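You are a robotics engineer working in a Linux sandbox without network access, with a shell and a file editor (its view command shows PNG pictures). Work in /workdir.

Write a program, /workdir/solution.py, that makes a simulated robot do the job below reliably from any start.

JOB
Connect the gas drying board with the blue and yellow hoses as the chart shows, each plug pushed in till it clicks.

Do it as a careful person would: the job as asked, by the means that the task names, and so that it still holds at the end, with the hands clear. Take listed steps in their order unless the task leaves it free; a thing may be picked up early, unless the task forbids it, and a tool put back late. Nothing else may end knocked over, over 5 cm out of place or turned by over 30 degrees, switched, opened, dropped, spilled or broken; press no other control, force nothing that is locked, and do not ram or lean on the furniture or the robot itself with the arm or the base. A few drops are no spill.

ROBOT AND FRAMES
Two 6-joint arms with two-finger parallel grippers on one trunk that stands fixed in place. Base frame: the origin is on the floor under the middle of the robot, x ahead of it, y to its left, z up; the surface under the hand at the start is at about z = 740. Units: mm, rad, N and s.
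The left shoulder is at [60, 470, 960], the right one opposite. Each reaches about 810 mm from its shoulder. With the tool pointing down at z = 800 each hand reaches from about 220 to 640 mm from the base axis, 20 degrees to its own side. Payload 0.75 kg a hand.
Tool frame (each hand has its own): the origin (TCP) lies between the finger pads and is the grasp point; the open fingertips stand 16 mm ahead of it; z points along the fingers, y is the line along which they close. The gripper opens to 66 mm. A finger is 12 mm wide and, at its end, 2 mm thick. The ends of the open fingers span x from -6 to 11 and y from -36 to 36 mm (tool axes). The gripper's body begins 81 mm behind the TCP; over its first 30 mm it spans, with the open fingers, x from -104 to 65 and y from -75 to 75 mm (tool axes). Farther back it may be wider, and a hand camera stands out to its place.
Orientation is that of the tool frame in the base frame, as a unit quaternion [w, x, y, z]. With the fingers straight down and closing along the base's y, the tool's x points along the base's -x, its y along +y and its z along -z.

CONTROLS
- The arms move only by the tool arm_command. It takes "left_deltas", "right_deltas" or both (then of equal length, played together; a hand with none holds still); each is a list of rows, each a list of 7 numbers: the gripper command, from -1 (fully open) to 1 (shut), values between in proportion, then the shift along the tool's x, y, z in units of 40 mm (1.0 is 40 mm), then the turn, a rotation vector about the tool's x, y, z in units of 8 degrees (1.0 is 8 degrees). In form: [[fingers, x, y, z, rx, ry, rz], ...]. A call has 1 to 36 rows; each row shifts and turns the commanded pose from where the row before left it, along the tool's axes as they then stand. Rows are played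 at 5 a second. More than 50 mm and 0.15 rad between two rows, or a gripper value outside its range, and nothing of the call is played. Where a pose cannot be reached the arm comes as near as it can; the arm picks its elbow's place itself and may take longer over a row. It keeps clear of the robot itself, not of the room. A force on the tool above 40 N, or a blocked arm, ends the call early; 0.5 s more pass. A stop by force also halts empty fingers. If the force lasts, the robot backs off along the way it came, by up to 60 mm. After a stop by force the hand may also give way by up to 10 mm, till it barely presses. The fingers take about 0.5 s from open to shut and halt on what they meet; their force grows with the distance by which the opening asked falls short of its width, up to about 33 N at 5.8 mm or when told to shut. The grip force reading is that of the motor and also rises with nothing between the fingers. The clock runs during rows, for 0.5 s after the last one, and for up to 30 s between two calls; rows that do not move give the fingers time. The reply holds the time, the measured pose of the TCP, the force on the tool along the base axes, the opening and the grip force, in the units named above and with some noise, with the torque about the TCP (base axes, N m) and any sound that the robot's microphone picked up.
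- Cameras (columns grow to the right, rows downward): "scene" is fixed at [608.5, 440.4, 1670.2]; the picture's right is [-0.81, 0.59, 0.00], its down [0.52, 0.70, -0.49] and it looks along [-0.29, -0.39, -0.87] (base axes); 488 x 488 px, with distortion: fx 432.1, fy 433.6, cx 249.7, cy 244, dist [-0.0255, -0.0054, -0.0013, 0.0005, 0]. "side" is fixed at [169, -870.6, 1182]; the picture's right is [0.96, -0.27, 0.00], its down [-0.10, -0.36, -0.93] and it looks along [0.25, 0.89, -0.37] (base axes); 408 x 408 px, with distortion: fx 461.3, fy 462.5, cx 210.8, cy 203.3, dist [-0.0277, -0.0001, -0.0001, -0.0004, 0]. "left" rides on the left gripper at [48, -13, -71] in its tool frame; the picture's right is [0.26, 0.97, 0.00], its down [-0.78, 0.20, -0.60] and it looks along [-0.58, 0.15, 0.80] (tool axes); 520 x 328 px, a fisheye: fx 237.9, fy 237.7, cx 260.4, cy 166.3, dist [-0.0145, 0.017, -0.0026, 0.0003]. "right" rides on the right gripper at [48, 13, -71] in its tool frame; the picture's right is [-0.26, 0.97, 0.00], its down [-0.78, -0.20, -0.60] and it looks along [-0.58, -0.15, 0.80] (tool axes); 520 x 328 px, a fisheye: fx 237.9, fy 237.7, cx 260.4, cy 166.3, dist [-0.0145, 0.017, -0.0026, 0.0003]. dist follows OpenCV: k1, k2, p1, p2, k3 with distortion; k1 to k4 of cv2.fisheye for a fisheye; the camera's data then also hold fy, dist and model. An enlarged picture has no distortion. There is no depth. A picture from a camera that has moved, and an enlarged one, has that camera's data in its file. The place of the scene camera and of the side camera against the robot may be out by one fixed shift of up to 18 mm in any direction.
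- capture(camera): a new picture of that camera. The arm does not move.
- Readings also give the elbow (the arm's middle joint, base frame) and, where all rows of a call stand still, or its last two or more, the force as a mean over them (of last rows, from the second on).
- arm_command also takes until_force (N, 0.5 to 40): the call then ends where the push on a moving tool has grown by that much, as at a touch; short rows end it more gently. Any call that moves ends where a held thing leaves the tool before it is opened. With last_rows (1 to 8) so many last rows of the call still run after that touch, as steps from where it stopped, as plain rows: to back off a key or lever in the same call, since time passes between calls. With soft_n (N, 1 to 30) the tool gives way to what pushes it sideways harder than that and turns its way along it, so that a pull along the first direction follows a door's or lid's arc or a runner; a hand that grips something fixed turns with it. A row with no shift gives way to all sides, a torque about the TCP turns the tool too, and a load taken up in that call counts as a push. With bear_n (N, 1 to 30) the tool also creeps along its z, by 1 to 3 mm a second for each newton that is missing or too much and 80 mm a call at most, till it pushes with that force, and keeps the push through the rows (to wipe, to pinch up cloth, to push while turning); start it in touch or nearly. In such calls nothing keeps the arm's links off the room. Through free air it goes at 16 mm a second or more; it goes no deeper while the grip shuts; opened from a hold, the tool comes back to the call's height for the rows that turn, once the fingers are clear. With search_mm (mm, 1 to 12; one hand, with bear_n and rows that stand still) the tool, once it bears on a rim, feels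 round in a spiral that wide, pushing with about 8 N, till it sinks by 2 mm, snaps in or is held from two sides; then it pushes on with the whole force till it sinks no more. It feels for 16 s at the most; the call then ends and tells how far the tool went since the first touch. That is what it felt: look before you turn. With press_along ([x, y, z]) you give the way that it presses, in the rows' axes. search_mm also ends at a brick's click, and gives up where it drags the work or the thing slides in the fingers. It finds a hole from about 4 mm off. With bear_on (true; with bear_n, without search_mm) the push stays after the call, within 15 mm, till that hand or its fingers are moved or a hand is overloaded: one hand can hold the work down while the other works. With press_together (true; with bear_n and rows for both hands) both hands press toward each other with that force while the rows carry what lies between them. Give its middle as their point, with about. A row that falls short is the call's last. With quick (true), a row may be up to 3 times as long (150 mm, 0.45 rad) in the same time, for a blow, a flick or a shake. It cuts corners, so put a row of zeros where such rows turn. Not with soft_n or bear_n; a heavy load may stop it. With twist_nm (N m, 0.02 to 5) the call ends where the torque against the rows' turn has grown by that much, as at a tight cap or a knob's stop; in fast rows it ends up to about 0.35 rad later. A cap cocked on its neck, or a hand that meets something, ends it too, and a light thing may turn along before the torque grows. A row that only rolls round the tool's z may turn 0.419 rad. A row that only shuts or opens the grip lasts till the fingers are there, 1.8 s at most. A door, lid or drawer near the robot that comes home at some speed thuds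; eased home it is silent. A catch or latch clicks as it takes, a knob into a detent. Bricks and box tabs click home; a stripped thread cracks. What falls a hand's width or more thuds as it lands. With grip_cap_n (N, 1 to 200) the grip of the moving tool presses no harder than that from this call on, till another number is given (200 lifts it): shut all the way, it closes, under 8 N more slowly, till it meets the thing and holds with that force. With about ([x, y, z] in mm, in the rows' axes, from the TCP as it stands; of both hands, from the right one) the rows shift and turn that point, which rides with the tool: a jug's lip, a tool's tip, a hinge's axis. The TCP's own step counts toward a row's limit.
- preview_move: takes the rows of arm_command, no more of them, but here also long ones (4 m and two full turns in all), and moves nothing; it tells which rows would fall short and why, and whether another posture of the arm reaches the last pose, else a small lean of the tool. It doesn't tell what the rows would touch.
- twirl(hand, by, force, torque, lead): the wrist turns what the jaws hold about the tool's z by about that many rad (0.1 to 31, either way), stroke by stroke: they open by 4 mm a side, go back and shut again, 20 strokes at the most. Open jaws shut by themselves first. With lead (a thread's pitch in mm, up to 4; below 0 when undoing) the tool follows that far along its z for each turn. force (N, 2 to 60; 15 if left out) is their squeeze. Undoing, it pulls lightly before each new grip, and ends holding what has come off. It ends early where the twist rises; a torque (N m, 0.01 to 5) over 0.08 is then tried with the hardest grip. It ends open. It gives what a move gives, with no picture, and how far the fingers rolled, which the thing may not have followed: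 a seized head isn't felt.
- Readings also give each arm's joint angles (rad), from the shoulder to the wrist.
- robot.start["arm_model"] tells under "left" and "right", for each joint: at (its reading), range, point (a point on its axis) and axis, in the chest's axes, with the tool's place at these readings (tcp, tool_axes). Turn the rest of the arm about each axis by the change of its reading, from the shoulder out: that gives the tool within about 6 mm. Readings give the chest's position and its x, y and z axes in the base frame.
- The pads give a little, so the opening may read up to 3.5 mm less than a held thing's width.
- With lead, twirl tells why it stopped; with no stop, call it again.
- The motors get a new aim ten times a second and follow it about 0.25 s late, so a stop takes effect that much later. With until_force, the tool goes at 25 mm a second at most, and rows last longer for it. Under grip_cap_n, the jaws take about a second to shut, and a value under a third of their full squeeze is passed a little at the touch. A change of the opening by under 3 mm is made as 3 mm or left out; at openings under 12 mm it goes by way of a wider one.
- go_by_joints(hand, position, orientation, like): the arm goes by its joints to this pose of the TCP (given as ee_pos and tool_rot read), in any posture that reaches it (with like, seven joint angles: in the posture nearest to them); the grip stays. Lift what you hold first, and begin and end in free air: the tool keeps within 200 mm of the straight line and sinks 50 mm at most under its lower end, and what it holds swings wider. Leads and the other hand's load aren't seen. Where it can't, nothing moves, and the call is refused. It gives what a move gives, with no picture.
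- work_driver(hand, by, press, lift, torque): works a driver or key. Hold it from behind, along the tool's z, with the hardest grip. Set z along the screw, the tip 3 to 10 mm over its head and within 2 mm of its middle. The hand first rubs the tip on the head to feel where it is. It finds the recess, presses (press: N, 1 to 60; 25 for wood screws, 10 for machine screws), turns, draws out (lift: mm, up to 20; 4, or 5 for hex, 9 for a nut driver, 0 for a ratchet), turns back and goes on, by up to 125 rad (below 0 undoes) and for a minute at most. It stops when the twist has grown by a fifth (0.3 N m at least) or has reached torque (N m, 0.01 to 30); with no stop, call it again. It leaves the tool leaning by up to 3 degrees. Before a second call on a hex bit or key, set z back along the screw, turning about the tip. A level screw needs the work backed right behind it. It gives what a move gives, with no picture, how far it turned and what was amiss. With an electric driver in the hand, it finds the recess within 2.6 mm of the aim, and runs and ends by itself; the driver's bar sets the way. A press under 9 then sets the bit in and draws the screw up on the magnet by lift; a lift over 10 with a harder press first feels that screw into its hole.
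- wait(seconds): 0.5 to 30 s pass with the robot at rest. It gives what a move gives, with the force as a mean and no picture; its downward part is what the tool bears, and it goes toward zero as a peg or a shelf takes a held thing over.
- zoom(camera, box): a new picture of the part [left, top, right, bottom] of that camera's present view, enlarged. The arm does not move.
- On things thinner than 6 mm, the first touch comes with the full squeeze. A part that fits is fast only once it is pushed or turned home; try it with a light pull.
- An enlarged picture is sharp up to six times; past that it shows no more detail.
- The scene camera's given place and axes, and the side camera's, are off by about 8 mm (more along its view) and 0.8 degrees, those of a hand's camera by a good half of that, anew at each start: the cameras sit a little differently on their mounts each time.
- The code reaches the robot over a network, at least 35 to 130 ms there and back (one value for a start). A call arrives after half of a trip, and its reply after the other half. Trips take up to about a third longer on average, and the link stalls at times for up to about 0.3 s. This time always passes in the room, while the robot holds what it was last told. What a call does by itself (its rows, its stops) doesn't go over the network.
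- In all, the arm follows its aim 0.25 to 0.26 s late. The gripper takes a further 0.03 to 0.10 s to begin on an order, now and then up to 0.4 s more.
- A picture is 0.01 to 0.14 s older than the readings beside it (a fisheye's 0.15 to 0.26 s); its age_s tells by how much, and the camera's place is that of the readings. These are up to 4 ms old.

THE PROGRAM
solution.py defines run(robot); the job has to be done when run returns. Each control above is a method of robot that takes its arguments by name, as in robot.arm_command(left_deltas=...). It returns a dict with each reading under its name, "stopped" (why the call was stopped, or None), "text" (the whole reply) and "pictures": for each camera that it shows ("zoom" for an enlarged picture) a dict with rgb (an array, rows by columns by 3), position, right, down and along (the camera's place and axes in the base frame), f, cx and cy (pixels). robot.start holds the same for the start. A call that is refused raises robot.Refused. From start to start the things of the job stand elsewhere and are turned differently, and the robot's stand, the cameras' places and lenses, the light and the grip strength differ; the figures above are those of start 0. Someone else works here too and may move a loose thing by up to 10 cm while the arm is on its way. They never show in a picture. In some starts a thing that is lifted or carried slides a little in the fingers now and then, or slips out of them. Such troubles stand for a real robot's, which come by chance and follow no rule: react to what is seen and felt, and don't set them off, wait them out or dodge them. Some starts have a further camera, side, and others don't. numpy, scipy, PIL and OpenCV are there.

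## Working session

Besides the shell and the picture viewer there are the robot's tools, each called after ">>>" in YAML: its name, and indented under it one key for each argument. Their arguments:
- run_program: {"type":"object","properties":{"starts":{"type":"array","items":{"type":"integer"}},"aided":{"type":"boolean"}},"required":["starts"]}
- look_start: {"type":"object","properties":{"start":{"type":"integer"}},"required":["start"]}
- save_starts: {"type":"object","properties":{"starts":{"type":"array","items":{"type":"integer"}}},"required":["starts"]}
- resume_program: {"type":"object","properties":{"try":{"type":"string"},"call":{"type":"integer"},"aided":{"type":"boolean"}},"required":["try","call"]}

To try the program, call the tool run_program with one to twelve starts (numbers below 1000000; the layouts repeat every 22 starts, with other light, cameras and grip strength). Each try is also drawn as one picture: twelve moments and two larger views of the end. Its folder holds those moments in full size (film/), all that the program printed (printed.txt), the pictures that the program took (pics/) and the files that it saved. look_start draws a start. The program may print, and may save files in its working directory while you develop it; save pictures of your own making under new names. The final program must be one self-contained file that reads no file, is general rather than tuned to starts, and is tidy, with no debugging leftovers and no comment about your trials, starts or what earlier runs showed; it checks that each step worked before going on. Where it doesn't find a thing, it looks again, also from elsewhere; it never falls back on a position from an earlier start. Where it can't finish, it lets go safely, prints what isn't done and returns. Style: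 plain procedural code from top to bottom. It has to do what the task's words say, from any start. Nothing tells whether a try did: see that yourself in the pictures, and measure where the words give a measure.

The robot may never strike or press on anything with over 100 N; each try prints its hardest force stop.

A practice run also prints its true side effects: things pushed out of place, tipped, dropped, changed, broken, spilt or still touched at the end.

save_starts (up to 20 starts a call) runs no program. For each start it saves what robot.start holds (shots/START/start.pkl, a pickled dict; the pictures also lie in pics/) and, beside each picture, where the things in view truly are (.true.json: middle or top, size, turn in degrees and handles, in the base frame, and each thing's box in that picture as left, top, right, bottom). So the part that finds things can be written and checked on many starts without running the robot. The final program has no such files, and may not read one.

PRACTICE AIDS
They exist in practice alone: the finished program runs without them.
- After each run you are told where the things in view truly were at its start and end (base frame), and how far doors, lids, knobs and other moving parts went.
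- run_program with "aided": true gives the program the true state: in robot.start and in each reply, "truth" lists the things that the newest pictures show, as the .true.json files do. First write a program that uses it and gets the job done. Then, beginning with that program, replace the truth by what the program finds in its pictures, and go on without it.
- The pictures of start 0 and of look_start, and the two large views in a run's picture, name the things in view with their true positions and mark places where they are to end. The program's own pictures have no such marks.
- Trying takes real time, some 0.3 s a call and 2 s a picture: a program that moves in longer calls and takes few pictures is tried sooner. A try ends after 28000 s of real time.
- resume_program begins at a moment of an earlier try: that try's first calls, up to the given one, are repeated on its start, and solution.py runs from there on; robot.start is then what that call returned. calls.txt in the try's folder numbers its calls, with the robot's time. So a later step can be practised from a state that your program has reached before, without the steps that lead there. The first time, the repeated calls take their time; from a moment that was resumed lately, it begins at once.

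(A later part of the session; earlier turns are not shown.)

View /workdir/v/a.png

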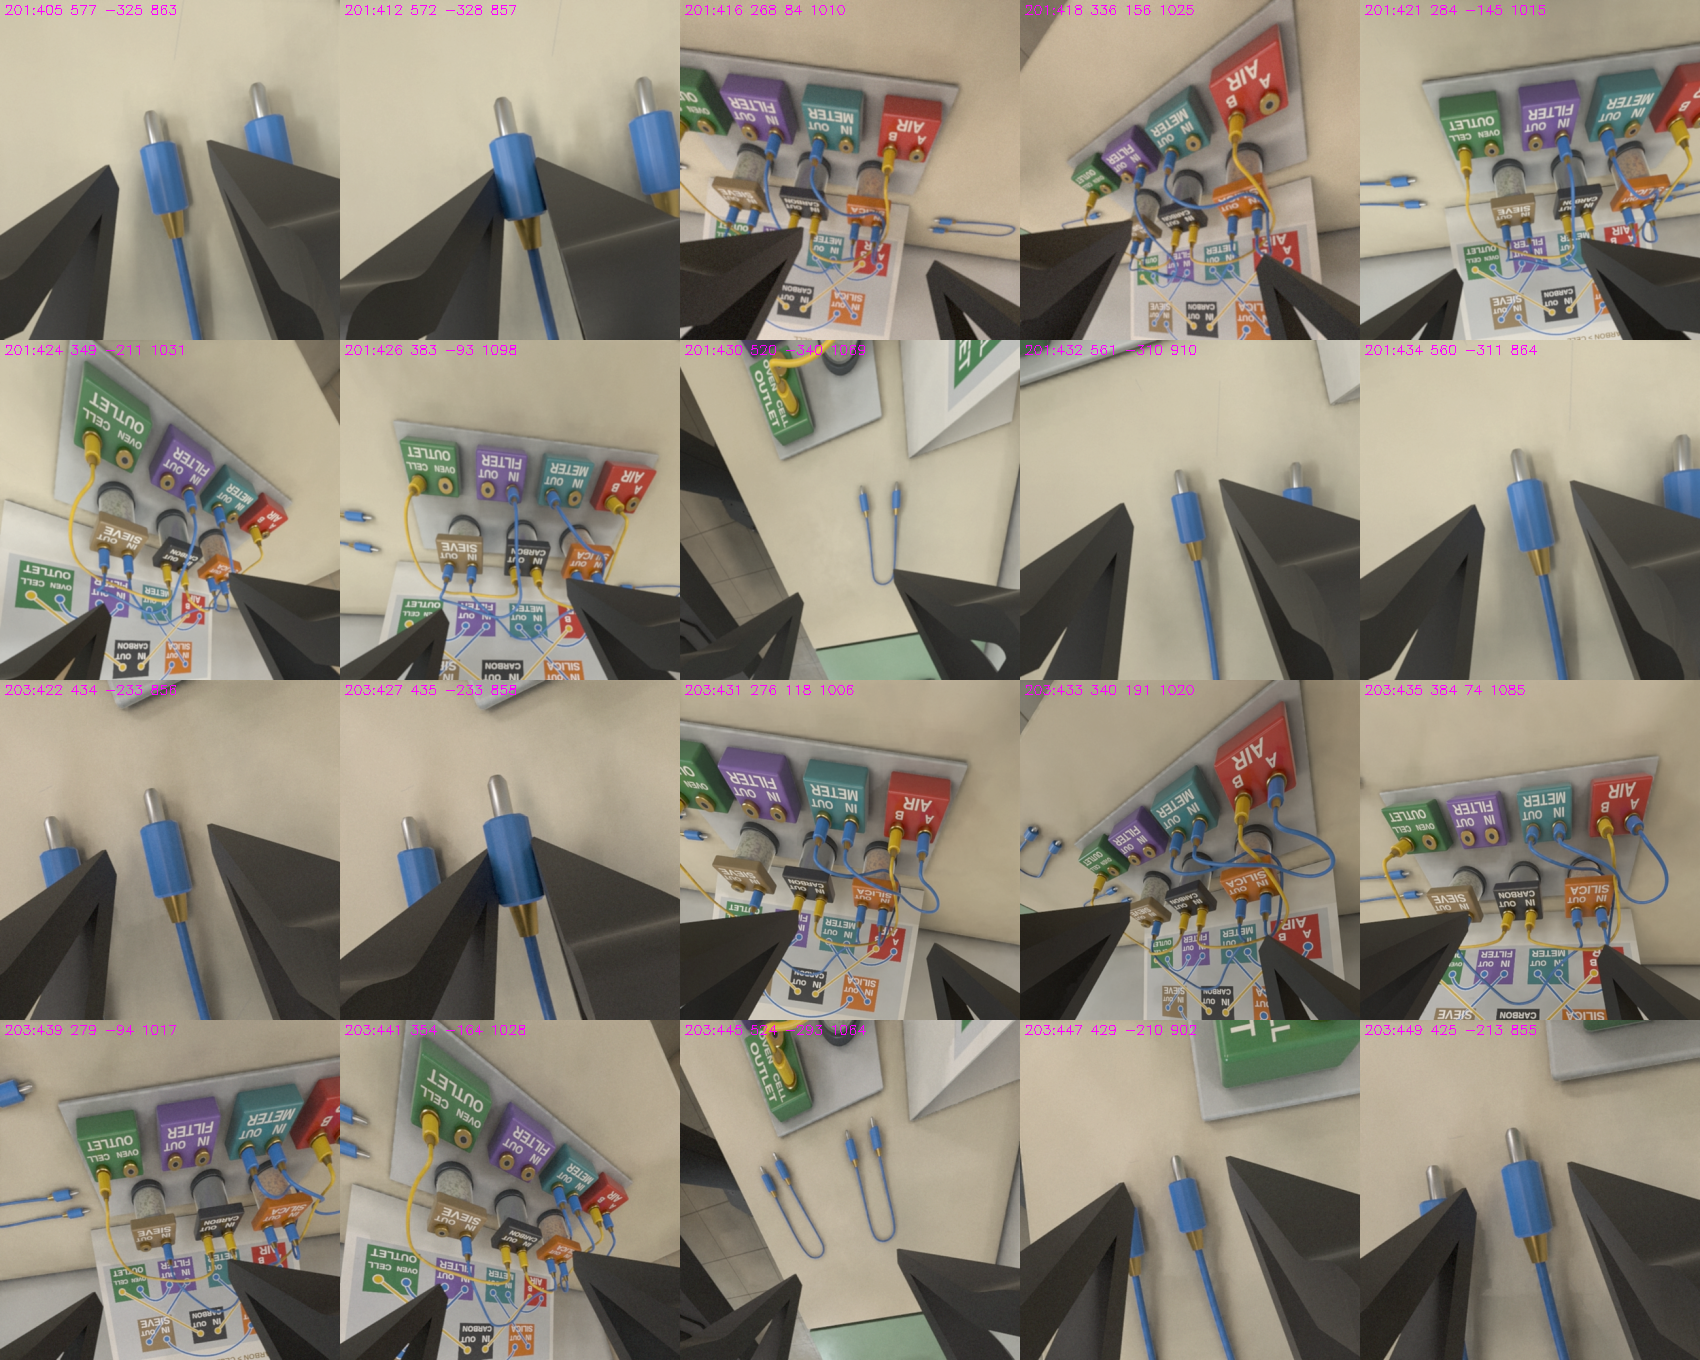

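```bash
cd /workdir && head -30 solution.py; grep -n -i -E "start [0-9]|trial|debug|earlier run|todo|open\(|print\(" solution.py; cmp solution.py v/final043.py && echo unchanged
```

```text
"""Connect the gas drying board with its seven hoses.

Units are mm, rad and N, in the robot's base frame unless a name says otherwise.
"""

import contextlib
import itertools

import cv2
import numpy as np
from scipy import ndimage
from scipy.optimize import least_squares, nnls
from scipy.spatial.transform import Rotation

HANDS = ("left", "right")
SIDE = {"left": 1, "right": -1}
OTHER = {"left": "right", "right": "left"}
UP = np.array([0.0, 0.0, 1.0])
DEG = np.pi / 180
TABLE_Z = 740.0
JOINTS = [0, 1, 3, 4, 5, 6]
FULL_OPENING = 66.0

ARM = {}
WORLD = {}


# ---------------------------------------------------------------- geometry


1060:    print("The board was not found.")
1847:        print(f"Not done: the {colour} hose from {sockets[0]} to {sockets[1]}.")
unchanged
```

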